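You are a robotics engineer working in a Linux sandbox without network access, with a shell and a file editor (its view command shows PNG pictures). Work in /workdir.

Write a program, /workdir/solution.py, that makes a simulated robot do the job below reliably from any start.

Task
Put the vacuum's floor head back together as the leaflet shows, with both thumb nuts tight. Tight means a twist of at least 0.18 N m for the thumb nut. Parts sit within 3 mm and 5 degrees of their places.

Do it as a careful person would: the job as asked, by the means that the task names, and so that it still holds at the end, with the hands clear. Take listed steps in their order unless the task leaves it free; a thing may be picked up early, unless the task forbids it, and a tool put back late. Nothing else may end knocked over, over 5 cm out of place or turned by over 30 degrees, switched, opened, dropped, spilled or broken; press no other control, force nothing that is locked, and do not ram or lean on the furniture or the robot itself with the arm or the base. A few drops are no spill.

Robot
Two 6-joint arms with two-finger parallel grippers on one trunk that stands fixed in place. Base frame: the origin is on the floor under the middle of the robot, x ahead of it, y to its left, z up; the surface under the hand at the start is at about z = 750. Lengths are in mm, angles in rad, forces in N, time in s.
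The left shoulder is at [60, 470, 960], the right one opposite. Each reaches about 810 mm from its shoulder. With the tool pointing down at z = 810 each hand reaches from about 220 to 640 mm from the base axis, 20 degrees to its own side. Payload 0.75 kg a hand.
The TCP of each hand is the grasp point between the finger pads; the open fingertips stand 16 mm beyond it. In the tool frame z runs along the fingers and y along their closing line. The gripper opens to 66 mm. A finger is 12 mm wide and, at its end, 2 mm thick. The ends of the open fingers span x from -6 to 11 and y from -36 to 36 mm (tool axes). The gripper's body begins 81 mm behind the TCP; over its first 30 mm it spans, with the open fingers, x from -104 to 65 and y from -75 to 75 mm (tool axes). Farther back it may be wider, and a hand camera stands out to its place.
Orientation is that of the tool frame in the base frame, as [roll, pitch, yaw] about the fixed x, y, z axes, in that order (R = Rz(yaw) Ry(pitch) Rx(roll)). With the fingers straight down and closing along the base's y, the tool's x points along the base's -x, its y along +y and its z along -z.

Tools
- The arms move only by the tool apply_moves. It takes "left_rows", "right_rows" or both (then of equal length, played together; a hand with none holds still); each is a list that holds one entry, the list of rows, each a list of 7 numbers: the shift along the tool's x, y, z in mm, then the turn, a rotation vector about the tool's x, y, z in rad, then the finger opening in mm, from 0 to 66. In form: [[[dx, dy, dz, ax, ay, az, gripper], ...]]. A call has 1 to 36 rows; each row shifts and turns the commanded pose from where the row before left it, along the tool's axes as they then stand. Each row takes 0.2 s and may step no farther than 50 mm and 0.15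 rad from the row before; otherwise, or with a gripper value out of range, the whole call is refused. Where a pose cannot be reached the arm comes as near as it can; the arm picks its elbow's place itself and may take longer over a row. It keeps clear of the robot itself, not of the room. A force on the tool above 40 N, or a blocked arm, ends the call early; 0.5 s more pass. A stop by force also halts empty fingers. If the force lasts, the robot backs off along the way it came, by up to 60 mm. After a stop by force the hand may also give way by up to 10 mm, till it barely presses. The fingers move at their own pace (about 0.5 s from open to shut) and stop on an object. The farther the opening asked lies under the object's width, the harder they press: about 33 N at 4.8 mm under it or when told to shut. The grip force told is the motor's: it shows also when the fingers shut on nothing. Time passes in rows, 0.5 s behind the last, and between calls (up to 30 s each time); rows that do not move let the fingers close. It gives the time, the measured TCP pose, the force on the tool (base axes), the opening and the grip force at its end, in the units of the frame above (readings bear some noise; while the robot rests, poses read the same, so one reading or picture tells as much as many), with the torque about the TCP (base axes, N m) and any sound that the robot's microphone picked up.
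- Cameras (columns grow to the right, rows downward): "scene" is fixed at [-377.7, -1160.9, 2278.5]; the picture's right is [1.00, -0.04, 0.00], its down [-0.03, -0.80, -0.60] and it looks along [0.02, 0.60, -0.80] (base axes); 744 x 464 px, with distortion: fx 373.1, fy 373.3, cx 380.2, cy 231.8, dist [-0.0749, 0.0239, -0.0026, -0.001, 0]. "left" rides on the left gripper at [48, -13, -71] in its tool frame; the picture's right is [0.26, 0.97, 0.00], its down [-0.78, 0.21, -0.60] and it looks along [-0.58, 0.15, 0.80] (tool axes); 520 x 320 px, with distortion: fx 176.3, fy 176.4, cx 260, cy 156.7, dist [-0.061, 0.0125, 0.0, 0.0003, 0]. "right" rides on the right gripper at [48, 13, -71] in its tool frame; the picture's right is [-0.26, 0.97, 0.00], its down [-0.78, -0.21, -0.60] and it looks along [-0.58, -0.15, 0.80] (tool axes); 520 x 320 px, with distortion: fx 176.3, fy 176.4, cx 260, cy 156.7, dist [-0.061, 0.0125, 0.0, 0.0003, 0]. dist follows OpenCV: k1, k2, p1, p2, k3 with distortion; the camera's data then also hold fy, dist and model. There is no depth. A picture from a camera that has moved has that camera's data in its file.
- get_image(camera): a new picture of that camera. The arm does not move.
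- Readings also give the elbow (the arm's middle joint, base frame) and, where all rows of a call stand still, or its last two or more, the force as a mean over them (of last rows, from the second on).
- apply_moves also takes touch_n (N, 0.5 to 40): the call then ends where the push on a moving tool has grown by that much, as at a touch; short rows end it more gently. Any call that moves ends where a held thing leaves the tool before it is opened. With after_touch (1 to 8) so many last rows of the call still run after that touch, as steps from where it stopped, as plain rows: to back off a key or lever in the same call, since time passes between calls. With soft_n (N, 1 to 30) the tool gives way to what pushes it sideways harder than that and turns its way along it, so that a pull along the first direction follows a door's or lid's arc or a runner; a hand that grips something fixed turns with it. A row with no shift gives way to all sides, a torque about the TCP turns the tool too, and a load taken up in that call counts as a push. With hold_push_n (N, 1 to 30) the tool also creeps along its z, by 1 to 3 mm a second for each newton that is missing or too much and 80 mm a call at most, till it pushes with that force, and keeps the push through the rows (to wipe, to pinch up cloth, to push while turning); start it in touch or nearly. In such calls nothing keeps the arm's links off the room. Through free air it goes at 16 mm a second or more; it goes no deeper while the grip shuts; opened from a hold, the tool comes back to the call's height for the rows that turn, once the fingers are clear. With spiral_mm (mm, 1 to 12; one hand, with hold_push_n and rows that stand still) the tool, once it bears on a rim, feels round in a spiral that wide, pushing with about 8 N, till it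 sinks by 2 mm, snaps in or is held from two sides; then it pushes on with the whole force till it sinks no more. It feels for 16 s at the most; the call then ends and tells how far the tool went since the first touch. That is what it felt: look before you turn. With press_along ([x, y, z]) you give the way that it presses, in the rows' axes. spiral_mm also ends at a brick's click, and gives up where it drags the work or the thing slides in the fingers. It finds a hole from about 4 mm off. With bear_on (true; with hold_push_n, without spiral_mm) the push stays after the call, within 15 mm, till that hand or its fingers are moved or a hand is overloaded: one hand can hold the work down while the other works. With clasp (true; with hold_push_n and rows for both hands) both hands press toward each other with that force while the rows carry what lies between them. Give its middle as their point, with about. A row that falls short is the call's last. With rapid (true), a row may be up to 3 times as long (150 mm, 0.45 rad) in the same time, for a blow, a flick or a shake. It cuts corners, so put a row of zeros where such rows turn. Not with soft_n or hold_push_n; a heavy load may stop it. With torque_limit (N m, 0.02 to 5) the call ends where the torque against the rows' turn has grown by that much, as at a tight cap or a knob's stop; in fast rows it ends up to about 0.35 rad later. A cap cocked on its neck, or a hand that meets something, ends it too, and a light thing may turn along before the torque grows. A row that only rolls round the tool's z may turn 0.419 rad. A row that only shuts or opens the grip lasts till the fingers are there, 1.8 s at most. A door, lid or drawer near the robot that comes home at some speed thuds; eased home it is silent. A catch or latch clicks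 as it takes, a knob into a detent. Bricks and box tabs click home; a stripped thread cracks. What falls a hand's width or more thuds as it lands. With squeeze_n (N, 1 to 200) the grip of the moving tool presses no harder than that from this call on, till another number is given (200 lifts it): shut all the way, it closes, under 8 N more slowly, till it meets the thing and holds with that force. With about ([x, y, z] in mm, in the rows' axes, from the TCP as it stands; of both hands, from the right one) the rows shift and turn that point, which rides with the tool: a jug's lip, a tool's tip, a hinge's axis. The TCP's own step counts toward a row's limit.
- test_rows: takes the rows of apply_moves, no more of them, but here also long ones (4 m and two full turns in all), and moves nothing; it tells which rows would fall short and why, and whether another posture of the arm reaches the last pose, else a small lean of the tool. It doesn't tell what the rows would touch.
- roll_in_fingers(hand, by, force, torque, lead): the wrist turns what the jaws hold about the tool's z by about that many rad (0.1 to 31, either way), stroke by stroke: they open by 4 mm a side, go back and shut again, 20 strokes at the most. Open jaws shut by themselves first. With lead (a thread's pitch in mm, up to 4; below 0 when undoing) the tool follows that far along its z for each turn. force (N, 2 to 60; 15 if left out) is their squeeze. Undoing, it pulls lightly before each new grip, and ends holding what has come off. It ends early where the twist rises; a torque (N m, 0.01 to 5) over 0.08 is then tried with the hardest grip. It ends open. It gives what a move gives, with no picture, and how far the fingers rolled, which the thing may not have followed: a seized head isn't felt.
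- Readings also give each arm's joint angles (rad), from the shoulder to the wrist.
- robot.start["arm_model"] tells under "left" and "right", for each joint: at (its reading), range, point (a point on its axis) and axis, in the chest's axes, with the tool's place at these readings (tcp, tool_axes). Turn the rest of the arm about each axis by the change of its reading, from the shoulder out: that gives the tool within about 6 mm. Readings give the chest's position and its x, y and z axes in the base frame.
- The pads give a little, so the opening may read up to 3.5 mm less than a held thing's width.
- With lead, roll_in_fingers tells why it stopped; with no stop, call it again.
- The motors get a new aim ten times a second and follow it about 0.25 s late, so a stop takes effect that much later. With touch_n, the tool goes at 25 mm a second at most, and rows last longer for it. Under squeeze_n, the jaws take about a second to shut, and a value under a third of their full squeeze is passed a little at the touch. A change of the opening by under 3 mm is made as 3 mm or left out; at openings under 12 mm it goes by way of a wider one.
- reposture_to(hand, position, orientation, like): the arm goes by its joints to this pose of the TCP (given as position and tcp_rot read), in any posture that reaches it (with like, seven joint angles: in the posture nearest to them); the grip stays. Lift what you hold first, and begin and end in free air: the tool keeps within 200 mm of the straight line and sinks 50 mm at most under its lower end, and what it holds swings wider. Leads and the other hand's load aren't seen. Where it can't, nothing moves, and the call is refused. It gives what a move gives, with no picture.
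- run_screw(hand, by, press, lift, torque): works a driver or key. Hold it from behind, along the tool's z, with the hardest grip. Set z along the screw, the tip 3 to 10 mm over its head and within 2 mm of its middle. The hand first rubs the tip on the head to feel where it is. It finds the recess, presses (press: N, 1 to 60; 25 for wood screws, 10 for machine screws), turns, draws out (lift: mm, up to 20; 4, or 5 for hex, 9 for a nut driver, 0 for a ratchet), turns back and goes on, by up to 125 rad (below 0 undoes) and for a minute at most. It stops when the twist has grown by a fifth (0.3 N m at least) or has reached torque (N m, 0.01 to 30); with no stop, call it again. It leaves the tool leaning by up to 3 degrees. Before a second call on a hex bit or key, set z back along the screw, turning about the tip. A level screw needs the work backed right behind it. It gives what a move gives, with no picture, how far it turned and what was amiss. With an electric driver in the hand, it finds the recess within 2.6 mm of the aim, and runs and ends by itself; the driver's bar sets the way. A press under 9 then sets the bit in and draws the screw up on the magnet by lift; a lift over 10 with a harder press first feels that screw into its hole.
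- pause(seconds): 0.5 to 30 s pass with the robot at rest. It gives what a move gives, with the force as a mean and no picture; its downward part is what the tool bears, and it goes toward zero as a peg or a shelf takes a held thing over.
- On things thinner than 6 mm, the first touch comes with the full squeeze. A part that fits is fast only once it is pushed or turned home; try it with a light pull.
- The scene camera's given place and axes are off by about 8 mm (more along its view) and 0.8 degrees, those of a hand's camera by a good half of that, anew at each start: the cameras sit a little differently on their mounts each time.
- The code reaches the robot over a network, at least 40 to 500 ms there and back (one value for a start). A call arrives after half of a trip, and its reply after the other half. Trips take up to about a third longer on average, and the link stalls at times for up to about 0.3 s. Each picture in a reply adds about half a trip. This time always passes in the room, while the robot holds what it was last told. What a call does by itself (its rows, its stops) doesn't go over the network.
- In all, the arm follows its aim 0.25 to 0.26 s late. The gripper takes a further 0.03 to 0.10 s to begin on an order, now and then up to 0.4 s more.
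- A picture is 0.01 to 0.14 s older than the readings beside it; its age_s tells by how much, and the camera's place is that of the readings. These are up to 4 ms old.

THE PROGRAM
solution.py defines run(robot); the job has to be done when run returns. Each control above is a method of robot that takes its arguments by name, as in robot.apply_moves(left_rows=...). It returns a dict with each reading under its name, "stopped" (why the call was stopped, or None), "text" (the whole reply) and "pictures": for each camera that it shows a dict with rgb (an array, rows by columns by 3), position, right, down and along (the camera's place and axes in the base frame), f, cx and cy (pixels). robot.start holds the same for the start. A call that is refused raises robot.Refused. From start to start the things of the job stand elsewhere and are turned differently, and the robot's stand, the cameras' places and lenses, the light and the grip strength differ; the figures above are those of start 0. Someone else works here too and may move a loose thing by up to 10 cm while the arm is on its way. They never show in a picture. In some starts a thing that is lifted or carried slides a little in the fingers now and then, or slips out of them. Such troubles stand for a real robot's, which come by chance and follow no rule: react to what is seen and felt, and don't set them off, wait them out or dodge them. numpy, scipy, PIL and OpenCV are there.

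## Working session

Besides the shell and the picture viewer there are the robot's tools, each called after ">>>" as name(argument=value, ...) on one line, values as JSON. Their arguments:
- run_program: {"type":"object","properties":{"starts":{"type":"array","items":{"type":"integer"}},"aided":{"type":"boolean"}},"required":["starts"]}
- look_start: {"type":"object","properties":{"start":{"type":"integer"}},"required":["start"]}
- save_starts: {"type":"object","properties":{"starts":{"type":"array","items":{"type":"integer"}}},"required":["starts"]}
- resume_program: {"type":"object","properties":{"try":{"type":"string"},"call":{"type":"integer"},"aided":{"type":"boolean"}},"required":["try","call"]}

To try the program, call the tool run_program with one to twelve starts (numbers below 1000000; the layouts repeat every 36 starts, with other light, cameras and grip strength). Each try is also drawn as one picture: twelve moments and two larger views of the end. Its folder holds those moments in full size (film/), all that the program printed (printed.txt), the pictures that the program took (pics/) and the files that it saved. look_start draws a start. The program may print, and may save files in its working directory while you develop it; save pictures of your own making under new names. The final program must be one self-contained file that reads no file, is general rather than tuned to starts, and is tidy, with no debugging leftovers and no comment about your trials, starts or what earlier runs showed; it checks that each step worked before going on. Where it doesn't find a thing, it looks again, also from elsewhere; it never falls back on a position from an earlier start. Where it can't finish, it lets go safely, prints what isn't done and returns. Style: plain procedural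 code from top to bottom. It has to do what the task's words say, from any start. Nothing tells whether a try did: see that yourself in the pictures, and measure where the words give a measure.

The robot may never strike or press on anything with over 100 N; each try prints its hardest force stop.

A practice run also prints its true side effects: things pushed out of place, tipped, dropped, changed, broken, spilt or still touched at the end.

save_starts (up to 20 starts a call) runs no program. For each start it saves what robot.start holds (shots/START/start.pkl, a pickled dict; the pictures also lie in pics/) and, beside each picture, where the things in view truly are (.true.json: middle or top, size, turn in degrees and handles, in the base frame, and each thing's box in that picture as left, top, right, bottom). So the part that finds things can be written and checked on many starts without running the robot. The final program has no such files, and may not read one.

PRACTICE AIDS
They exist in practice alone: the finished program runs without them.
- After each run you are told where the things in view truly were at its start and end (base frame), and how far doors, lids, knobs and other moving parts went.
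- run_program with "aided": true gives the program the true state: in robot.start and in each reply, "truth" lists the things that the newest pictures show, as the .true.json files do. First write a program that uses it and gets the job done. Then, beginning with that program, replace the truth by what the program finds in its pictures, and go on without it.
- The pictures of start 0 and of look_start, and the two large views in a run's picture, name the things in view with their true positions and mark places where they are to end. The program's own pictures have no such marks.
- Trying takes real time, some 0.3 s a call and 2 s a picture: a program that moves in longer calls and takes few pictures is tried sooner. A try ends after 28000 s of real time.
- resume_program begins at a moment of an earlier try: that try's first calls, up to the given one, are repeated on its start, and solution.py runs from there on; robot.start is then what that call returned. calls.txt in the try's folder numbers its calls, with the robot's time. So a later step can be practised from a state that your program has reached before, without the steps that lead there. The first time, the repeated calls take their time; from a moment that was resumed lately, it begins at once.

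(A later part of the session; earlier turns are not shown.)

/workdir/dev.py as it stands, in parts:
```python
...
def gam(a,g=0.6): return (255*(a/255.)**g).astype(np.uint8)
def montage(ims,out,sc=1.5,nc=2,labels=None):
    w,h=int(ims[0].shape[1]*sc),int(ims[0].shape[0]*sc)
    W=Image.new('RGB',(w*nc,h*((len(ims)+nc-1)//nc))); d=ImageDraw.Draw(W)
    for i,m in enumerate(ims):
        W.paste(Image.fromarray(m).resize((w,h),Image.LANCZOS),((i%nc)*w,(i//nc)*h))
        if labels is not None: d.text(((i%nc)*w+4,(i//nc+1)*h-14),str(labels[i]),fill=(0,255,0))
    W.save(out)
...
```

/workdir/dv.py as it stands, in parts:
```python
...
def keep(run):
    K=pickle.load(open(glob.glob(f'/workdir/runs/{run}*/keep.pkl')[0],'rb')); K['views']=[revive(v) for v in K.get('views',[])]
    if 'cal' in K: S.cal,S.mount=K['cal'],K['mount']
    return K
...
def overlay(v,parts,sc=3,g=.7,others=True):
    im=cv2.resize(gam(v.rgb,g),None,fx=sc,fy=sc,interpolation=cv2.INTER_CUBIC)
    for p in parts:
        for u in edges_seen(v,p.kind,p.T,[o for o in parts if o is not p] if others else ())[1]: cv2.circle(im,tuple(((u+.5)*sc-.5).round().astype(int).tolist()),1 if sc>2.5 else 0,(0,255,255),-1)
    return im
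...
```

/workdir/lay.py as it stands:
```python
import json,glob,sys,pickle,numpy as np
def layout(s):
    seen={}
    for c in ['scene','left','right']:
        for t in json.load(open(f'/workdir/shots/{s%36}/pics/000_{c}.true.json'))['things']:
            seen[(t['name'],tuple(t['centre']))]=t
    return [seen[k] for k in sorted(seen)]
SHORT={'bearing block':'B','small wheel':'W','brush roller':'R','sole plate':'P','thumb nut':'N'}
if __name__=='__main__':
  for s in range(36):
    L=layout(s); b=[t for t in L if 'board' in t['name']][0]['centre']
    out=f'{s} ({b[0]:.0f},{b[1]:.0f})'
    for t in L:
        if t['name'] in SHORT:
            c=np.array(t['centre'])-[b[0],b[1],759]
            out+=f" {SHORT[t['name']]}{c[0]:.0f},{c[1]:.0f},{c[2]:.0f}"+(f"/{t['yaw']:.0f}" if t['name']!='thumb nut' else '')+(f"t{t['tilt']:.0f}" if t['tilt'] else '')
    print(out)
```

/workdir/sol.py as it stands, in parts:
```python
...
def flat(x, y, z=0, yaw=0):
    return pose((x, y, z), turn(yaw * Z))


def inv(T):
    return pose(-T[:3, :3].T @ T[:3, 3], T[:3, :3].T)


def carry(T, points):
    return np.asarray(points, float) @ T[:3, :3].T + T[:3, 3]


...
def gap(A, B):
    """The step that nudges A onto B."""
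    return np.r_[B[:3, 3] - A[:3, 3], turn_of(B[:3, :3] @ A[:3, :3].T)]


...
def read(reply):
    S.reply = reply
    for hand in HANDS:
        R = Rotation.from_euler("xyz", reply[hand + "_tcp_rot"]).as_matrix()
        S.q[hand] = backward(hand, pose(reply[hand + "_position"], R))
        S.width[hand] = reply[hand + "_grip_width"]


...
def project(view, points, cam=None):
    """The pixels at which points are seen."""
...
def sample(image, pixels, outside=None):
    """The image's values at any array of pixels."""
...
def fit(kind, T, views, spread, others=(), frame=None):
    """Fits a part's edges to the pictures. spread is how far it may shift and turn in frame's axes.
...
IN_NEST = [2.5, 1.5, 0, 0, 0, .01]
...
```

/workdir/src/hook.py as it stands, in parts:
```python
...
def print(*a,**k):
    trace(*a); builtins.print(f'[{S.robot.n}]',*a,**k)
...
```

```bash
cd /workdir && python - <<'E'
from dv import *
K=keep('050_start80')
I=[i for i,v in enumerate(K['views']) if 'held roller' in v.tag][:5]
print([(i,K['views'][i].tag) for i in I])
V=[K['views'][i] for i in (I[0],I[1],I[2],I[4])]
montage([overlay(v,v.parts) for v in V],'pics/a.png',.6,2,[v.tag for v in V])
E
```

```text
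[(40, '209 held roller 0.74'), (41, '213 held roller 0.80'), (43, '219 held roller 0.86'), (45, '222 held roller 0.87'), (47, '223 held roller 0.87')]
```

View /workdir/pics/a.png

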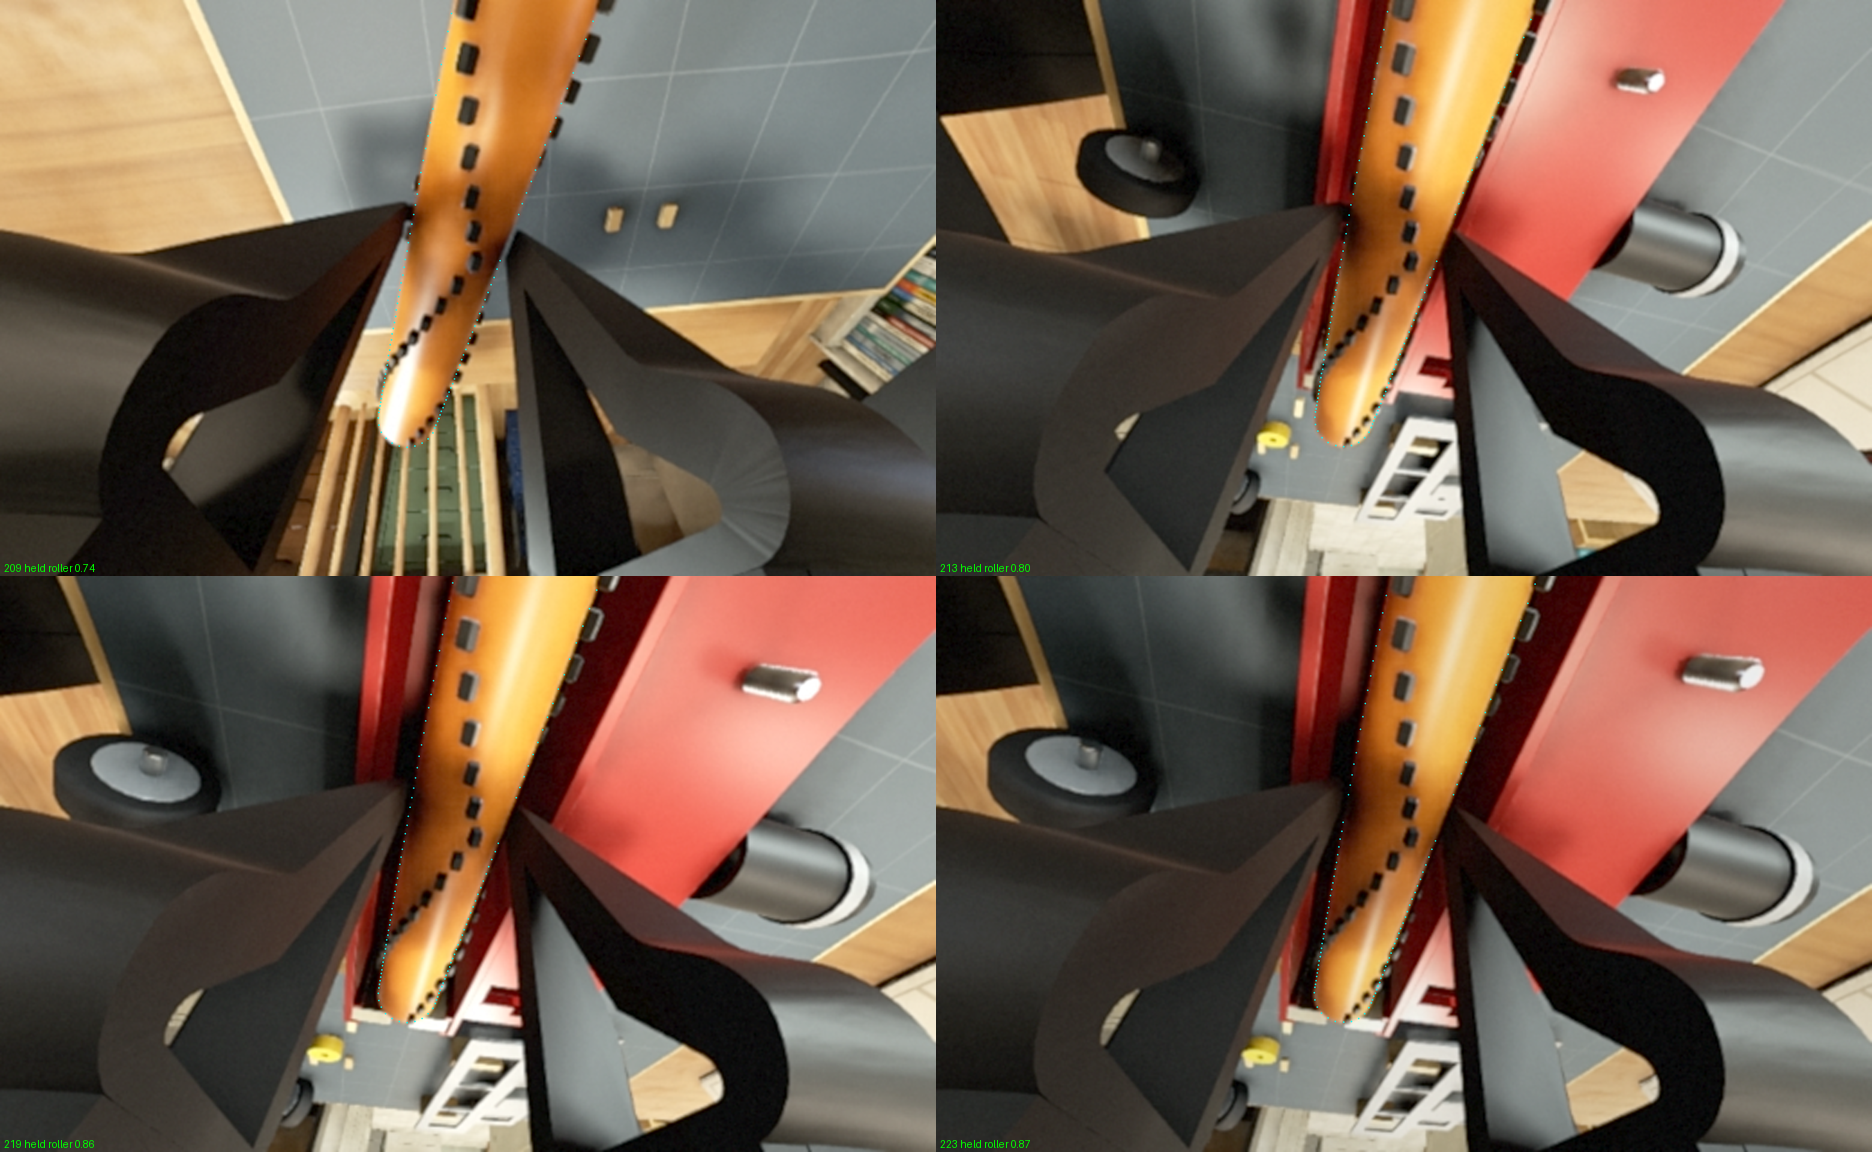

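```bash
cd /workdir && python - <<'E'
from dv import *
ims=[];tags=[]
for run,n in (('049_start75','169'),('050_start78','227')):
    K=keep(run)
    V=[v for v in K['views'] if v.tag.startswith(n+' refit roller')]
    for v in V:
        ims.append(overlay(v,v.parts)); tags.append(run+v.tag)
montage(ims,'pics/a.png',.6,2,tags)
E
```

```text
(no output)
```

View /workdir/pics/a.png

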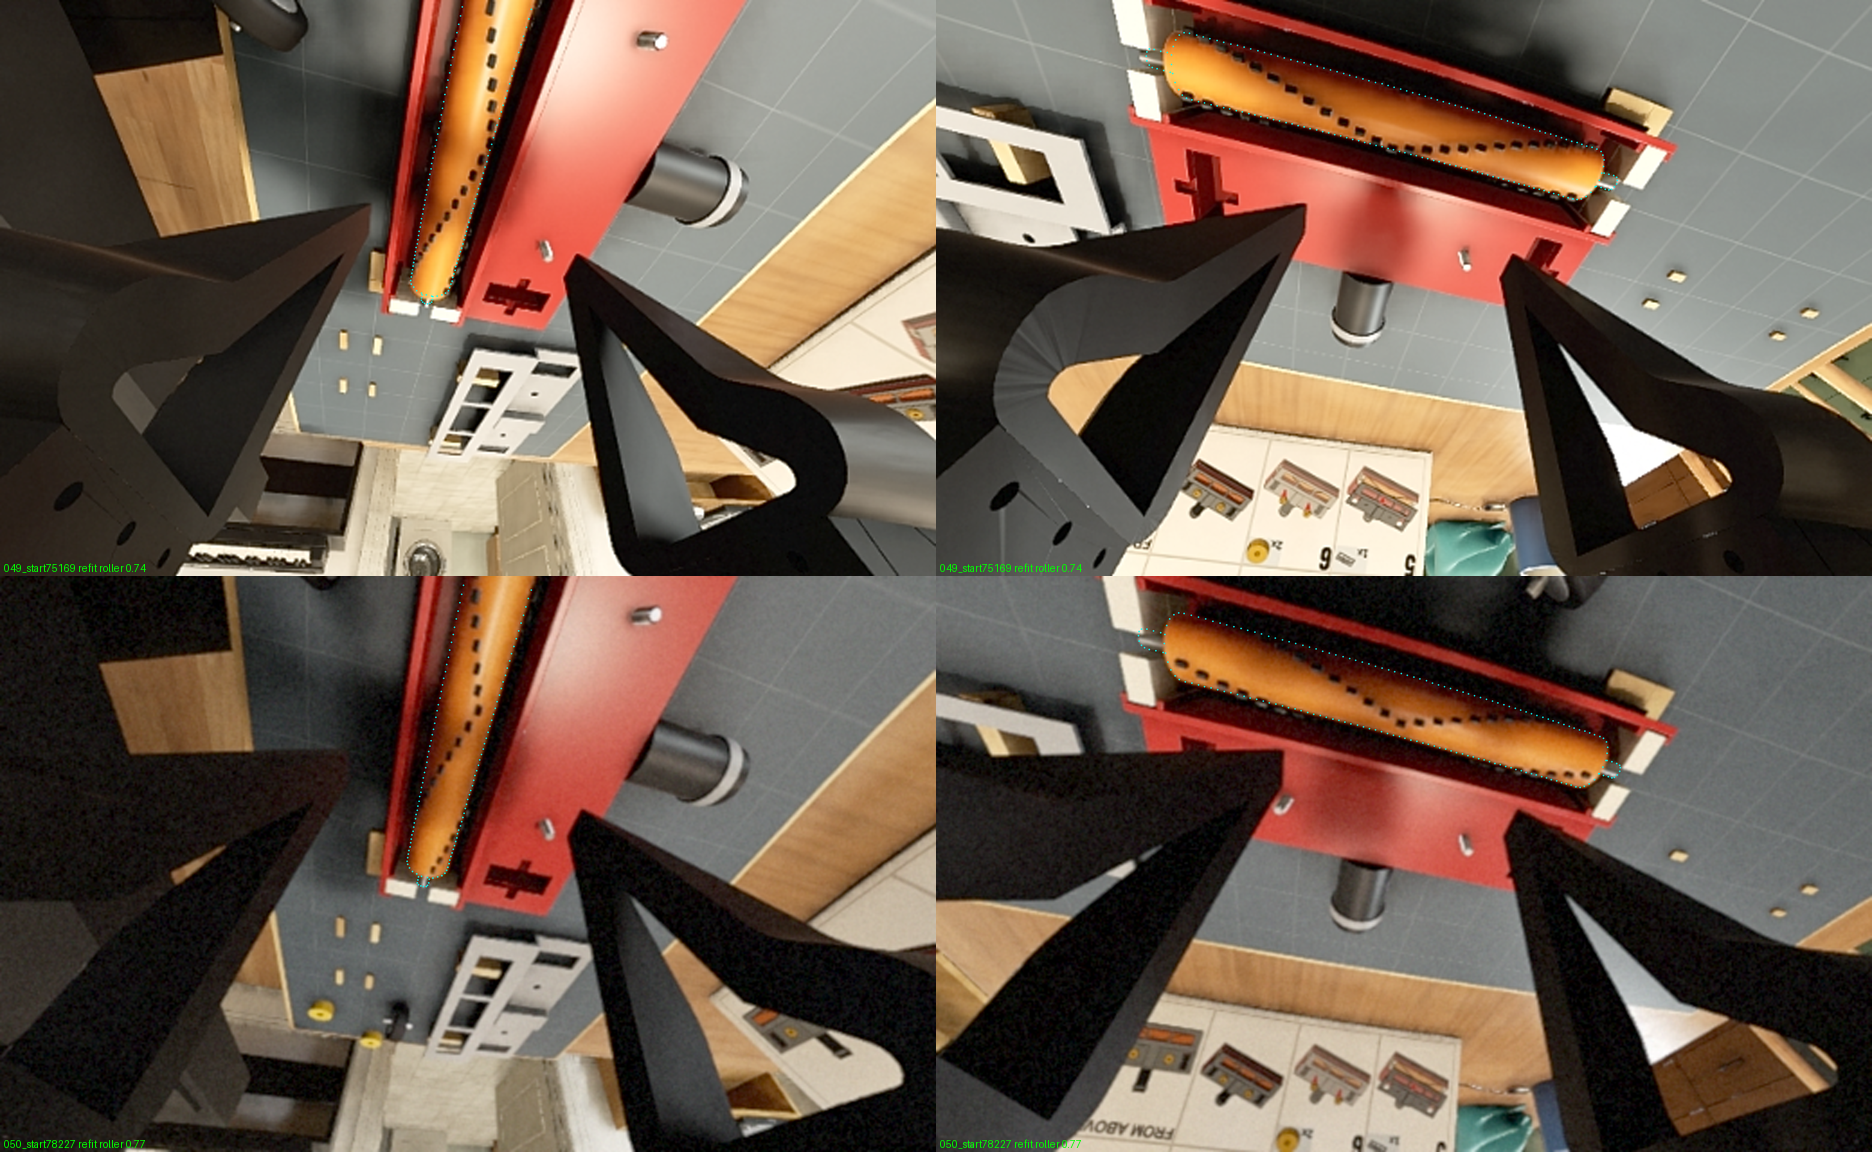

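```bash
cd /workdir && sed -n '/== s4/,/== s5/p' runs/050_start78/trace.txt | grep -v 'housing housing\|sweep' | cut -c1-150 | head -90; for s in 77 79; do echo == $s;  sed -n '/== s4/,/== s5/p' runs/050_start$s/trace.txt | grep -v 'housing housing' | cut -c1-150; done
```

```text
== s4 True 304 clock 584 cpu 2
[311]    refit plate [2.  0.4 0. ] [-2. 10.  1.] 0.74 599
[318] took plate right True [-0.7  0.4 -0.4] [  4. -16.   6.] width 29.3
[320]    held plate [ 0.7 -0.3 -0.2] [ -0. -18.   0.] 0.56 455
[323]    held plate [ 0.3 -0.2  0.5] [ 2. 20. -0.] 0.59 455
[330] plate [ -3.1   0.7 -14.7] [ 7. -4. -1.]
[337]    refit plate [-3.4  1.1  0.3] [ 1.  8. -2.] 0.83 1069
[337] seat plate [-3.4  1.1  0.3] [ 1.  8. -2.]
[343]    refit plate [0.1 0.5 0.3] [-3.  3. -3.] 0.73 568
[348] took plate right True [-0.4 -0.   0.7] [13. -4.  5.] width 29.3
[350]    held plate [ 0.4  0.1 -0.2] [2. 4. 5.] 0.59 447
[352]    held plate [-0.  0. -0.] [-1. -6.  0.] 0.60 443
[358] plate [ -4.1   0.3 -14.5] [10. -6. -6.]
[365]    refit plate [-3.9  0.2  0.4] [ 1.  7. -4.] 0.81 1088
[365] seat plate [-3.9  0.2  0.4] [ 1.  7. -4.]
[371]    refit plate [0.1 0.3 0.3] [-3.  6. -2.] 0.74 561
[376] took plate right True [-0.5  0.2  0.7] [-6.  5.  4.] width 29.3
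[378]    held plate [ 0.1 -0.2  0.1] [ 2. -2.  4.] 0.59 439
[380]    held plate [-0.  -0.1 -0.1] [ 1. -0. -0.] 0.62 440
[388] plate [0.7 4.2 1.3] [   7. -141.   -2.]
[392]    held plate [-0.3  0.1 -4.4] [ -6. -22.  -9.] 0.62 465
[400] plate [ -4.1  -1.4 -14.7] [  3.   0. -10.]
[407]    refit plate [-3.9 -1.5  0.4] [-0.  9. -0.] 0.81 1062
[407] seat plate [-3.9 -1.5  0.4] [-0.  9. -0.]
[413]    refit plate [0.1 0.3 0.3] [-2.  3. -3.] 0.71 562
[422] took plate right True [-1.4 -1.7 -3. ] [12. -4.  8.] width 29.3
[424]    held plate [ 0.3  0.9 -0.8] [ 0.  4. -3.] 0.57 482
[426]    held plate [-0.5  0.7  0.8] [ 3. -3.  8.] 0.62 471
[431] plate [ -4.1   0.8 -14.4] [ 6. -2. -6.]
[438]    refit plate [-3.6  1.2  0.4] [ 0.  8. -5.] 0.82 1090
[438] seat plate [-3.6  1.2  0.4] [ 0.  8. -5.]
[445]    refit plate [-0.1  0.7  0.2] [-4.  1.  1.] 0.75 532
[453] took plate left True [ 0.9 -0.4 -1.5] [-9. -8. -8.] width 29.3
[455]    held plate [-0.1 -0.2  1.9] [ 7. -1.  4.] 0.63 390
[457]    held plate [-0.7  0.   0.1] [-0.  2. -1.] 0.64 386
[465] plate [ 0.9 -4.2 -2.6] [  -3. -147.   -0.]
[469]    held plate [ 0.  -0.1 -0. ] [  7. -10.   5.] 0.63 383
[479] plate [ 1.3 -5.5 -2.9] [  -2. -142.   -2.]
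[483]    held plate [-0.1 -0.1  0.5] [  5. -17.   4.] 0.62 380
[493] plate [ -4.1  -0.4 -14.6] [ 3.  0. -5.]
[500]    refit plate [-3.7 -0.5  0.2] [-0.  3.  2.] 0.81 1093
Mishap: the plate does not get into its seat.
[508]    refit plate [-0.1 -0.   0.1] [ 0.  1. -0.] 0.82 1129
[508] seat plate [-3.7 -0.6  0.3] [0. 5. 2.]
[515]    refit plate [0.  0.3 0.5] [-3.  7. -3.] 0.74 581
[520] took plate right True [-1.  -1.2  0.6] [ 7. -9.  7.] width 29.3
[522]    held plate [0.5 0.7 0.2] [ 5. -2.  0.] 0.58 447
[524]    held plate [-0.3 -0.3 -0.2] [  1. -12.   4.] 0.56 448
[528] plate [ -3.7  -0.3 -14.3] [ 9. -0.  1.]
[535]    refit plate [-4.1  0.9  0.5] [ 0.  9. -0.] 0.83 1045
[535] seat plate [-4.1  0.9  0.5] [ 0.  9. -0.]
[543]    refit plate [-0.1 -0.  -0.1] [-2. -7.  1.] 0.74 556
[548] took plate left True [ 0.6 -0.5  1. ] [-2.  2.  9.] width 29.3
[550]    held plate [-0.7 -0.  -0. ] [ 2.  6. -5.] 0.63 384
[552]    held plate [-0.  0.  0.] [ 0. -1. -0.] 0.62 384
[560] plate [-0.7 -5.5 -3. ] [  -9. -144.    4.]
[564]    held plate [-0.  -0.1  0.2] [ 9. -2.  1.] 0.62 383
[574] plate [ -4.6   0.3 -15.2] [ 0. -3. -3.]
[581]    refit plate [-4.   0.6  0.3] [-1.  7. -3.] 0.82 1109
[581] seat plate [-4.   0.6  0.3] [-1.  7. -3.]
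[588]    refit plate [-0.1 -0.2  0. ] [-0. -6.  1.] 0.77 567
[593] took plate left True [ 0.3 -0.7  0.8] [-6. -2. -3.] width 29.3
[595]    held plate [-0.8  0.1  0.4] [ 2.  7. -1.] 0.63 368
[597]    held plate [ 0. -0.  0.] [ 1. -1.  0.] 0.64 369
[604] plate [ -4.8  -0.8 -14.9] [-2.  0. -4.]
[611]    refit plate [-4.1 -0.3  0.4] [-1.  7.  0.] 0.82 1108
[611] seat plate [-4.1 -0.3  0.4] [-1.  7.  0.]
[621]    refit plate [0.1 0.1 0.2] [-0.  4. -2.] 0.73 582
[630] took plate right True [0.7 1.1 0.5] [10. -5.  6.] width 29.3
[632]    held plate [-0.3 -0.  -0.6] [-15.  -6.  -5.] 0.61 438
[634]    held plate [-0.5 -1.   0.7] [14. -5.  9.] 0.62 443
[638] plate [ -3.4  -0.2 -14.5] [ 2. -3. -4.]
[645]    refit plate [-3.8 -0.5  0.3] [-0.  8. -1.] 0.81 1068
[645] seat plate [-3.8 -0.5  0.3] [-0.  8. -1.]
[651]    refit plate [0.  0.2 0.3] [-2.  4. -2.] 0.74 565
[657] took plate right True [-0.   0.8  1. ] [-1.  2.  7.] width 29.3
[659]    held plate [-0.1 -0.3 -0.4] [  0. -16.   1.] 0.60 439
[661]    held plate [-0.  0.  0.] [ 0.  2. -1.] 0.58 431
[665] plate [ -3.    0.5 -14.8] [ 5. -2. -1.]
[672]    refit plate [-3.   0.1  0.4] [-0.  7. -2.] 0.81 1084
Mishap: the plate does not get into its seat.
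[680]    refit plate [ 0.1 -0.   0. ] [ 1.  0. -1.] 0.83 1092
[680] seat plate [-2.9  0.   0.4] [ 1.  8. -3.]
== s5 True 680 clock 1360 cpu 15
== 77
== s4 True 263 clock 545 cpu 1
[270]    refit plate [ 2.3  1.7 -0.1] [-2.  5.  2.] 0.77 640
[275] took plate right True [-0.7  0.2  0.8] [10. -7.  0.] width 29.2
[277]    held plate [-0.1 -0.5  0.1] [  2. -11.   1.] 0.67 564
[280]    held plate [ 0.3 -0.   0.2] [ 2.  9. -4.] 0.64 554
[283] sweep -2.53 0.17 -0.36
[284] sweep -1.76 -0.02 -3.5
[285] plate [ -2.2  -0.  -14.8] [10. -1. -4.]
[292]    refit plate [-2.   0.6  0.4] [0. 8. 4.] 0.85 1175
[292] seat plate [-2.   0.6  0.4] [0. 8. 4.]
== s5 True 292 clock 603 cpu 1
== 79
== s4 True 469 clock 1019 cpu 2
[476]    refit plate [ 2.9 -0.9 -0.5] [ 0. 13.  1.] 0.79 641
[481] took plate right True [ 0.2  0.1 -1.2] [-1. -1. -0.] width 29.2
[483]    held plate [-0.2  0.2 -1.2] [  3. -14.  -2.] 0.61 481
[486]    held plate [-0.1 -0.3  1. ] [-1. 18.  0.] 0.63 474
[489] sweep -2.51 2.68 0.54
[490] sweep -0.00 3.4 0.20
[491] sweep 0.23 3.2 0.19
[492] sweep 2.19 3.1 0.49
[493] sweep 3.3 2.52 0.58
[494] sweep 5.3 1.57 0.95
[494] plate [ 1.6  4.9 -3.2] [   7. -147.    5.]
[498]    held plate [-0.  -0.1  0.1] [-4.  0. -2.] 0.63 477
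[501] sweep -5.6 2.79 0.99
[502] sweep -3.2 2.21 0.92
[503] sweep -3.3 2.34 0.90
[504] sweep -1.76 3.0 0.41
[505] sweep 0.02 4.0 0.29
[506] sweep 0.68 3.9 0.31
[507] sweep 2.24 4.4 0.10
[508] sweep 3.1 3.5 0.17
[508] plate [-1.3  4.3 -3.9] [   7. -144.   11.]
[512]    held plate [ 0.1  0.4 -0.1] [-7. -4. -2.] 0.63 478
[515] sweep -6.8 1.32 0.93
[516] sweep -5.1 2.29 1.03
[517] sweep -3.4 1.55 1.10
[518] sweep -2.93 0.51 0.25
[519] sweep -1.25 0.09 0.16
[520] sweep 0.76 -0.97 -0.30
[521] sweep 0.96 -1.04 -3.2
[522] plate [ -1.8  -0.5 -14.5] [ 7. -1. -7.]
[529]    refit plate [-2.2 -1.9  0.5] [ 1.  7. -3.] 0.83 1055
[529] seat plate [-2.2 -1.9  0.5] [ 1.  7. -3.]
== s5 True 529 clock 1172 cpu 2
```

```bash
cd /workdir && cat > t27.py <<'E'
from dv import *
def ends(view,H):
    ys=np.arange(-115,115.1,.25)
    pts=carry(H,np.stack(np.broadcast_arrays(np.array([-66,-62,-58.])[:,None],ys,np.array([37.3,37.9,37.3])[:,None]),-1))
    rgb=sample(view.smooth,project(view,pts))
    o=((rgb[...,0]-rgb[...,2])/(20+rgb.sum(2))).max(0); g=(rgb[...,1]-rgb[...,2]).max(0)
    return ys,g,o
import matplotlib; 
E
python - <<'E'
from dv import *
exec(open('t27.py').read().split('import matplotlib')[0])
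for run in ('048','049_start73','049_start74','049_start75','049_start76','050_start77','050_start78','050_start79','050_start80'):
    K=keep(run); V=K['views']; out=[]
    for i,v in enumerate(V):
        if ('refit roller' in v.tag or 'refit plate' in v.tag) and abs(v.cam[1,3])<60 and abs(v.cam[1,0])>.8 and v.cam[2,3]>150 and abs(v.parts[0].T[1,3])<20:
            if 'plate' in v.tag: H=v.parts[0].T@inv(flat(-30,0,37)); oth=[SimpleNamespace(kind='plate',T=v.parts[0].T)]
            else: H=fit('housing',flat(-2,0),[v],IN_NEST)[0]; oth=[]
            oth.append(SimpleNamespace(kind='housing',T=H))
            T0=H@flat(-62,0,24.8,np.pi/2)
            T,sh,c=fit('roller',T0,[v],[.3,4,.3,0,0,0],oth)
            ys,g,o=ends(v,H); d=g[4:]-g[:-4]; y2=ys[2:-2]
            a=y2[np.argmax(np.where(y2<-90,d,-999))]; b=y2[np.argmax(np.where(y2>90,-d,-999))]
            out.append(f"{v.tag.split()[0]}{v.tag.split()[2][0]} {gap(T0,T)[1]:.1f}/{(a+b)/2:.1f}({(b-a)/2:.1f})")
    print(run,' | '.join(out))
E
```

```text
048 173r 2.2/2.2(103.2) | 378p 1.1/0.2(101.5)
049_start73 204r -1.2/-1.8(103.0) | 388p -2.8/0.0(100.0)
049_start74 200r 1.9/1.9(103.1)
049_start75 169r -3.4/-3.8(103.5) | 309p 3.3/-2.4(97.6)
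049_start76 177r -2.6/-2.6(103.4) | 185r -2.6/-3.0(103.0) | 193r -2.6/-2.4(103.4) | 201r -2.6/-2.5(103.0) | 209r -2.8/-2.6(103.4) | 217r -2.8/-2.8(103.0)
050_start77 180r 1.4/1.5(103.2) | 292p 0.4/0.8(100.8)
050_start78 227r -0.2/-0.1(103.9) | 337p -2.3/0.1(97.4) | 343p -1.0/-2.9(99.4) | 365p -4.0/0.6(97.4) | 371p -0.2/-4.0(98.2) | 407p 0.1/3.1(97.4) | 413p -0.1/-2.2(99.2) | 438p -2.6/-0.2(97.2) | 445p -3.1/4.2(95.8) | 500p -1.7/-0.2(101.8) | 508p -1.8/2.6(99.1) | 515p -1.0/-3.1(98.1) | 535p -3.0/-0.4(97.1) | 543p 0.0/0.4(104.1) | 581p -3.1/-0.1(100.6) | 588p -0.2/-7.5(104.0) | 611p -2.4/-0.4(101.4) | 621p -2.0/-3.5(98.8) | 645p -2.7/0.8(98.0) | 651p 0.8/-3.8(98.8) | 672p -3.3/-4.0(94.2) | 680p -3.4/1.8(98.0)
050_start79 156r -1.9/-1.9(103.1) | 187r -4.0/-4.0(103.5) | 221r -6.3/-6.6(103.4) | 260r 3.1/-6.5(103.2) | 357r 0.8/1.0(103.2) | 529p 2.1/-2.2(98.2)
050_start80 232r -2.8/-2.9(103.1) | 270r -6.1/-6.4(103.1) | 339r -3.3/-3.5(103.0)
```

```bash
cd /workdir && python - <<'E'
from dv import *
ims=[];tags=[]
for run,ns in (('050_start78',('337','680')),('050_start77',('292',))):
    K=keep(run)
    for n in ns:
        v=[v for v in K['views'] if v.tag.startswith(n+' refit plate')][1]
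        im=cv2.resize(gam(v.rgb,.55),None,fx=5,fy=5,interpolation=cv2.INTER_CUBIC)
        H=v.parts[0].T@inv(flat(-30,0,37))
        for y in (-102.9,102.9):
            a=np.linspace(-1.5,1.5,9)
            for u in project(v,carry(H,np.c_[-62+13.7*np.sin(a),np.full(9,y),24.6+13.7*np.cos(a)])): cv2.circle(im,tuple(((u+.5)*5-.5).round().astype(int).tolist()),2,(0,255,255),-1)
        ims.append(im[0:760,400:2200]); tags.append(run+v.tag)
montage(ims,'pics/a.png',.8,1,tags)
E
```

```text
(no output)
```

View /workdir/pics/a.png

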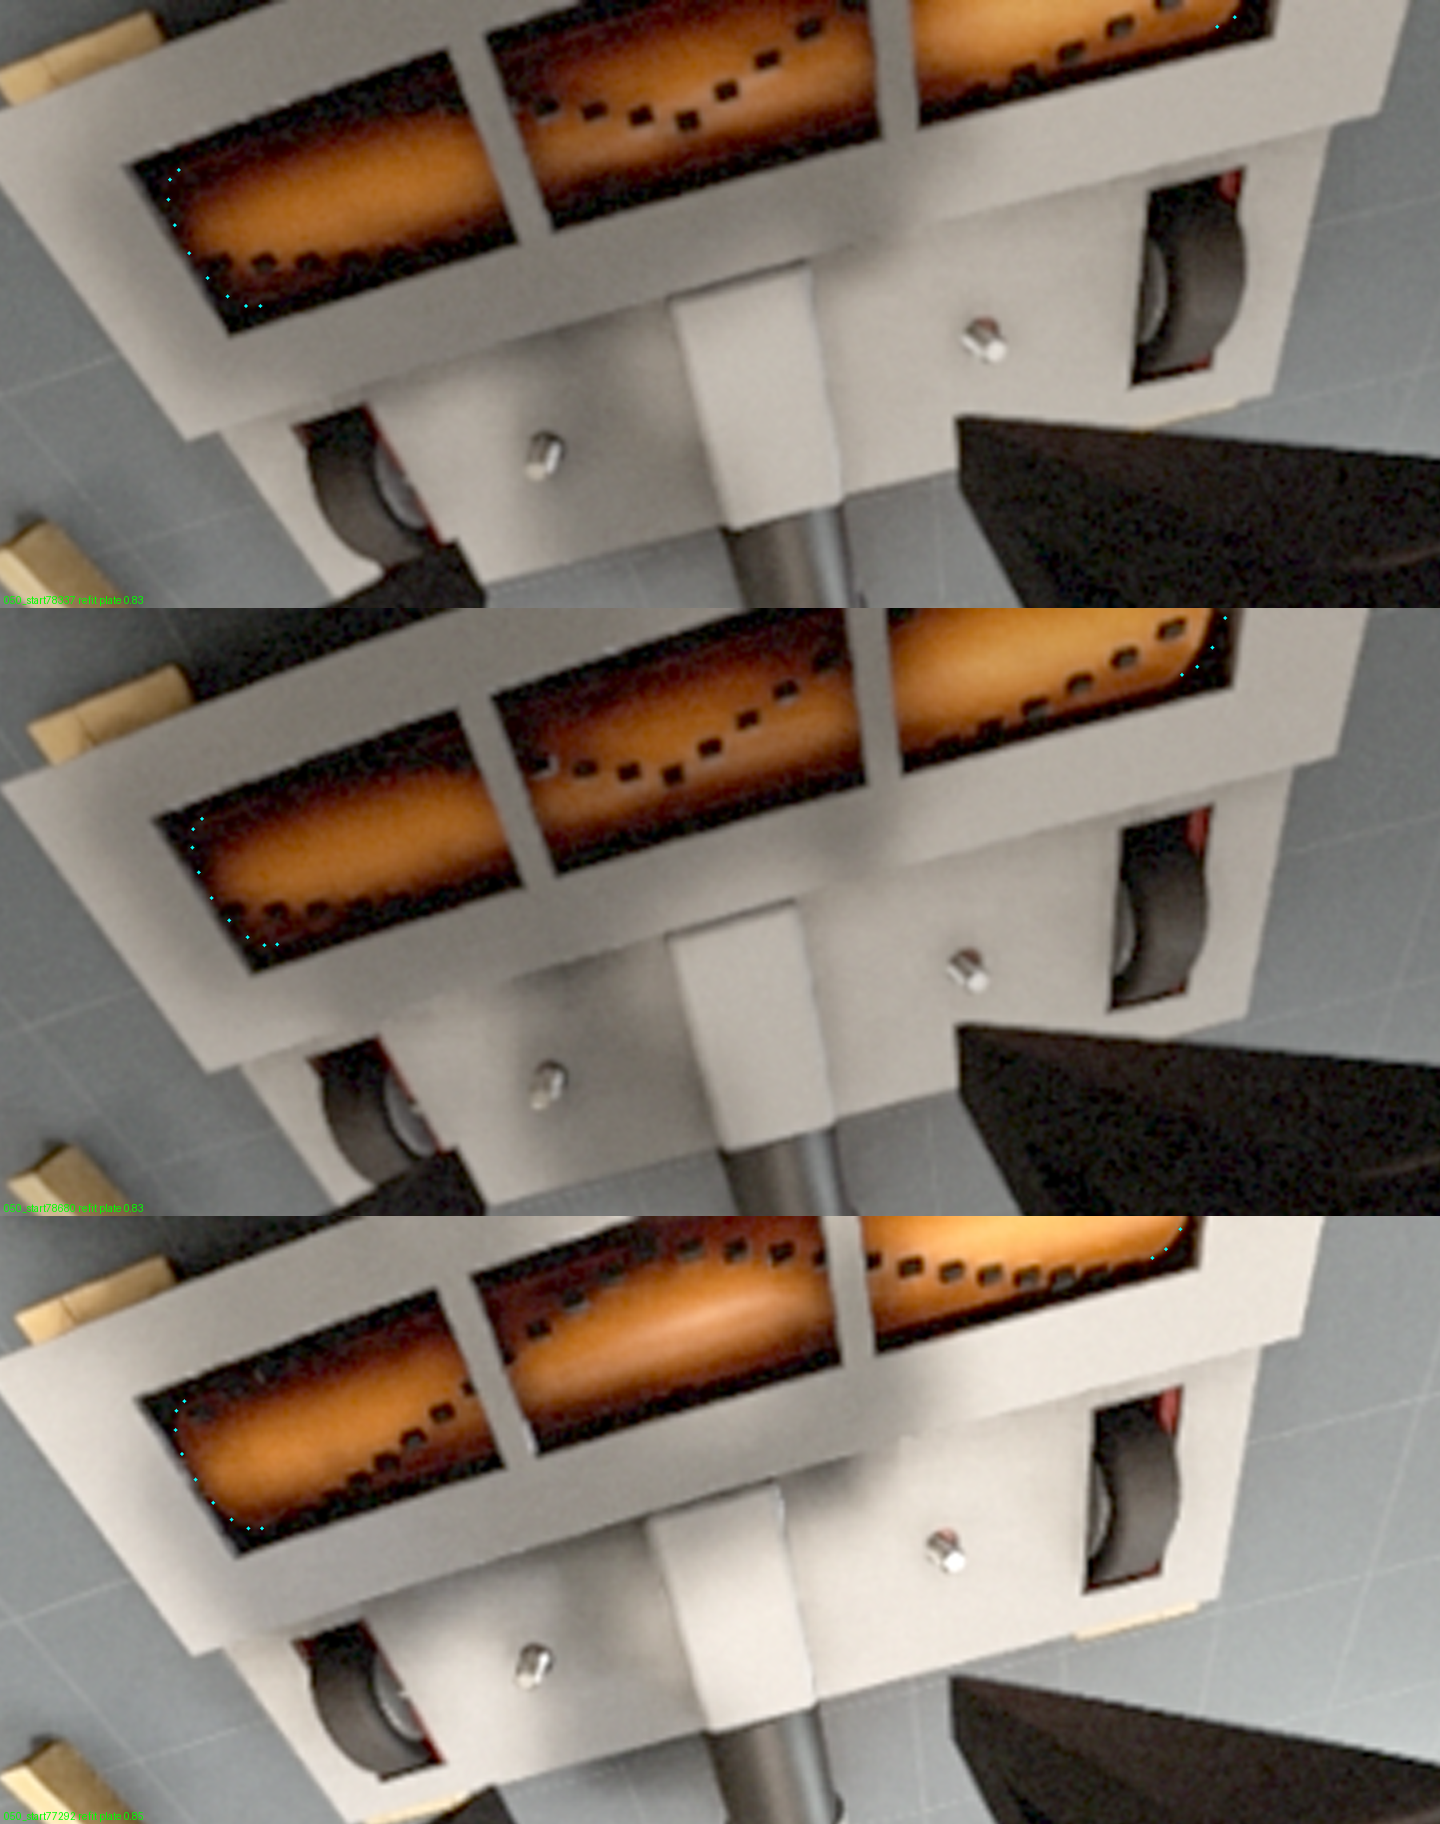

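```bash
cd /workdir && cat runs/048*/printed.txt runs/049*/printed.txt runs/050*/trace.txt | grep 'seat \(wheel\|block\|nut\)' | cut -d' ' -f2- | sort | awk '{printf "%s | ", $0} NR%3==0{print ""}' | sed 's/seat //g; s/  */ /g'; for s in 77 78 79; do echo == $s; sed -n '/== s2/,/== s4/p' runs/050_start$s/trace.txt | grep 'wheel in\|\] wheel \[\|seat\|Mis'; done
```

```text
block [ 0.1 0.2 -0.9] [-2. -6. -3.] | block [ 0.1 0.3 -0.7] [ -2. -26. 13.] | block [ 0.1 -0.5 -0.8] [ -4. -34. -2.] | 
block [ 0.3 -0.3 -0.4] [ 5. -15. 16.] | block [-0.1 0.1 -0.9] [ -8. -16. 4.] | block [-0.1 -0.4 -0.4] [ -4. -19. 4.] | 
block [-0.2 0.3 0.1] [ 1. -12. 2.] | block [-0.2 -0.3 0.3] [ 2. -11. 0.] | block [-0.3 0.3 -0.5] [ 5. -7. 3.] | 
block [-0.4 0.5 0.2] [10. -2. 1.] | block [-0.4 -0.2 0.6] [ 5. -4. 13.] | block [-0.4 -0.4 0.4] [-12. -10. -3.] | 
block [-0.4 -0.5 -0.2] [-4. 1. 2.] | block [-0.4 -0.6 0.4] [-16. -2. 4.] | block [-0.5 0.6 0.3] [10. -1. 0.] | 
block [-0.5 -0.5 0. ] [-8. -3. 5.] | block [-0.5 -0.5 -0.3] [-5. -3. 6.] | block [-0.6 0.4 -0.1] [5. 0. 2.] | 
nut [ 0.1 -1.2 5.5] [-19. -36. 3.] | nut [ 0.5 -1.4 4.7] [-33. -59. 0.] | nut [ 0.7 -1.5 4.9] [-22. -59. -7.] | 
nut [ 0.9 -0.3 4.7] [ 40. -60. -8.] | nut [ 0.9 -0.4 4.8] [ 21. -46. 14.] | nut [ 2.4 -0.3 5. ] [ 40. -59. 29.] | 
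nut [-0.4 -1.6 5.3] [-12. -53. -5.] | nut [0. 1.2 5.6] [ 5. -26. -16.] | nut [1.3 0.8 5. ] [-26. -61. -9.] | 
wheel [ 0.6 -1.4 -0.1] [-20. -1. 83.] | wheel [ 1.2 2. -1.2] [ 12. -0. -26.] | wheel [ 1.9 -0.1 2.5] [-29. 0. -14.] | 
wheel [ 2.6 -0.1 1. ] [-31. 0. -14.] | wheel [-0.9 -2.3 0.7] [-54. 0. -12.] | wheel [-2.2 0.1 2.9] [-16. -0. 64.] | 
wheel [-2.5 -0.3 2.4] [ 6. 0. 43.] | wheel [-2.6 1.3 -0.5] [12. -0. 6.] | wheel [-2.6 -1.6 2. ] [-51. 0. 14.] | 
wheel [-2.7 -2.5 -0.5] [-51. 1. -23.] | wheel [-2.8 0.3 2.4] [-45. 0. -2.] | wheel [-3. -0.5 2.9] [14. 0. 27.] | 
wheel [-3.1 0.1 1.9] [-34. 0. -20.] | wheel [-3.2 0.4 1.1] [ 2. -0. 9.] | wheel [-3.6 0.2 2.2] [-19. 0. 1.] | 
wheel [1.9 1.5 3.5] [35. -0. 1.] | == 77
[224] wheel in 0 [ 0.4 -0.7 19.1] [ 0.  2. 10.]
[227] wheel [ 0.1 -0.2  2.5] [ 1.  2. 12.]
[234] seat wheel [-2.6 -1.6  2. ] [-51.   0.  14.]
[253] wheel in 0 [ 0.7 -0.1 18.3] [ -6.   5. -11.]
[256] wheel [-0.2  0.3  2.1] [  2.  -2. -11.]
[263] seat wheel [ 2.6 -0.1  1. ] [-31.   0. -14.]
== 78
[247] wheel in 0 [ 0.  -0.6 17.9] [10.  3. -1.]
[250] wheel [0.  0.2 1.5] [ 5.  2. -2.]
[257] seat wheel [1.9 1.5 3.5] [35. -0.  1.]
[274] wheel in 0 [ 0.5  0.9 24.2] [ 2. -6.  1.]
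[284] wheel in 1.30 [ 0.5 -0.4 23.9] [ 34. -33. -11.]
[294] wheel in -1.30 [-1.4  1.4 17.6] [ 15. -11.   4.]
[297] wheel [1.5 1.5 7.4] [ 23. -18.   4.]
[304] seat wheel [ 1.9 -0.1  2.5] [-29.   0. -14.]
== 79
[406] wheel in 0 [ 0.4  0.5 17.8] [-2. -7.  1.]
[409] wheel [ 0.5 -0.   1.9] [8. 1. 2.]
[416] seat wheel [ 0.6 -1.4 -0.1] [-20.  -1.  83.]
[433] wheel in 0 [ 0.5  0.7 23.9] [ 6. -1. -3.]
[442] wheel in 1.30 [ 1.5  0.8 24.3] [ 20. -32.   9.]
[449] wheel in -1.30 [ 0.8  1.9 24.2] [ 3. -5.  4.]
[459] wheel in 2.60 [-0.3 -1.8 18.8] [ 28. -19.   6.]
[462] wheel [ 0.1 -0.9  2. ] [ 35. -21.  13.]
[469] seat wheel [-2.5 -0.3  2.4] [ 6.  0. 43.]
```

```bash
cd /workdir && for s in 77 78 79 80; do echo == $s; sed -n '1,/== s1/p' runs/050_start$s/trace.txt | grep -v 'housing housing\|held \|found\|refit' | cut -c1-170; done | head -120
```

```text
== 77
[7] board left [482.86  40.58 759.36  -0.05] (0.80 0.47 0.41)
[14] board right [493.72  49.07 759.52  -0.02] (0.74 0.37 0.40)
== stock True 43 clock 82 cpu 13
[52] took nut right False [0.8 0.2 0.8] [ 1.  4. -3.] width 23.0
== edges True 69 clock 149 cpu 3
[69] haul right [-70.83 -47.02   0.  ] [-88.06 -59.94  10.  ] [ 0.  0. -1.]
[86] shove 88 [-66.2 -42.7  -0.7] [ 1.  5. 13.] [16. 17.  0.]
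[91] board right [429.3    7.09 759.96   0.01] (0.78 0.42 0.44)
== haul True 91 clock 189 cpu 1
[100] took block left True [-0.4  0.  -0. ] [ 0.  2. -7.] width 10.9
[111] block z 48.8
[119] seat block [-0.4 -0.2  0.6] [ 5. -4. 13.]
== s0 True 119 clock 250 cpu 1
[131] took block right True [0.1 0.4 0. ] [10. -7. -3.] width 10.9
[141] block z 48.9
[149] seat block [-0.1 -0.4 -0.4] [ -4. -19.   4.]
== s1 True 149 clock 315 cpu 2
== 78
[7] board left [536.53  53.27 759.01   0.02] (0.70 0.38 0.38)
[14] board right [533.46  51.71 759.08  -0.  ] (0.70 0.37 0.38)
== stock True 43 clock 80 cpu 13
[52] took nut right False [ 0.   0.4 -0.3] [-1. -1. -0.] width 23.5
== edges True 67 clock 134 cpu 1
[67] haul left [-114.47  -50.02    0.  ] [-88.17 -30.21  10.  ] [ 0.  0. -1.]
[90] shove 128 [-112.2  -49.9    0.4] [3. 3. 4.] [16. -1.  2.]
[95] board left [426.69   3.34 758.43   0.01] (0.73 0.41 0.42)
== haul True 95 clock 181 cpu 1
[103] took block left True [-1.   0.3  0.5] [ 2. -3.  4.] width 11.0
[112] block z 47.9
[120] seat block [-0.1  0.1 -0.9] [ -8. -16.   4.]
== s0 True 120 clock 233 cpu 1
[128] took block left False [-0.2  0.5 -0.7] [  4.  -3. -14.] width 11.0
[155] took block right True [-0.5 -0.5  0.2] [ 15.  -7. -16.] width 11.0
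[165] block z 48.2
[173] seat block [-0.5 -0.5 -0.3] [-5. -3.  6.]
== s1 True 173 clock 341 cpu 4
== 79
[7] board left [485.48 -55.75 758.91   0.02] (0.68 0.36 0.38)
[14] board right [488.35 -55.93 759.24   0.03] (0.77 0.42 0.40)
== stock True 43 clock 96 cpu 13
== edges True 43 clock 96 cpu 0
[43] haul left [-67.95  49.94   0.  ] [-88.01  60.11  10.  ] [ 0.  0. -1.]
[60] shove 88 [-63.8  44.4  -0.2] [-0. -5. -6.] [ 17. -19.   1.]
[65] board left [427.72  -8.54 757.41  -0.  ] (0.72 0.39 0.41)
== haul True 65 clock 152 cpu 1
[73] took block left True [-0.4 -1.1 -0. ] [-4.  0. -4.] width 10.8
[86] block z 47.9
[94] seat block [-0.2  0.3  0.1] [  1. -12.   2.]
== s0 True 94 clock 220 cpu 1
[104] took block right True [-0.7  0.4 -0.2] [ 8. -7.  2.] width 10.8
[117] block z 42.7
[125] seat block [-0.4 -0.4  0.4] [-12. -10.  -3.]
== s1 True 125 clock 292 cpu 2
== 80
[7] board left [483.97  47.45 759.    -0.  ] (0.69 0.35 0.36)
[14] board right [485.61  47.47 758.88   0.  ] (0.78 0.41 0.41)
== stock True 43 clock 89 cpu 13
[52] took nut right False [ 0.4  0.1 -0.4] [-3.  1.  7.] width 24.8
[75] took wheel right False [ 0.  -0.1  0.3] [ -2.  -3. -13.] width 14.7
== edges True 93 clock 209 cpu 7
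[93] haul right [-65.44 -48.26   0.  ] [-87.99 -69.75  10.  ] [ 0.  0. -1.]
[110] shove 88 [-65.3 -44.8  -0.6] [-3.  4.  5.] [14. 17.  2.]
[115] board right [425.21   6.58 759.86   0.01] (0.78 0.42 0.42)
== haul True 115 clock 252 cpu 1
[124] took block left True [ 1.  -0.6  0.8] [ 6.  5. -4.] width 10.8
[137] block z 48.5
[145] seat block [ 0.3 -0.3 -0.4] [  5. -15.  16.]
== s0 True 145 clock 320 cpu 1
[153] took block left False [-1.2 -0.3  0.4] [ 1.  1. -4.] width 10.8
[179] took block right True [-0.2 -0.9 -0.3] [14. -7.  5.] width 10.8
[188] block z 48.5
[196] seat block [ 0.1 -0.5 -0.8] [ -4. -34.  -2.]
== s1 True 196 clock 436 cpu 4
```

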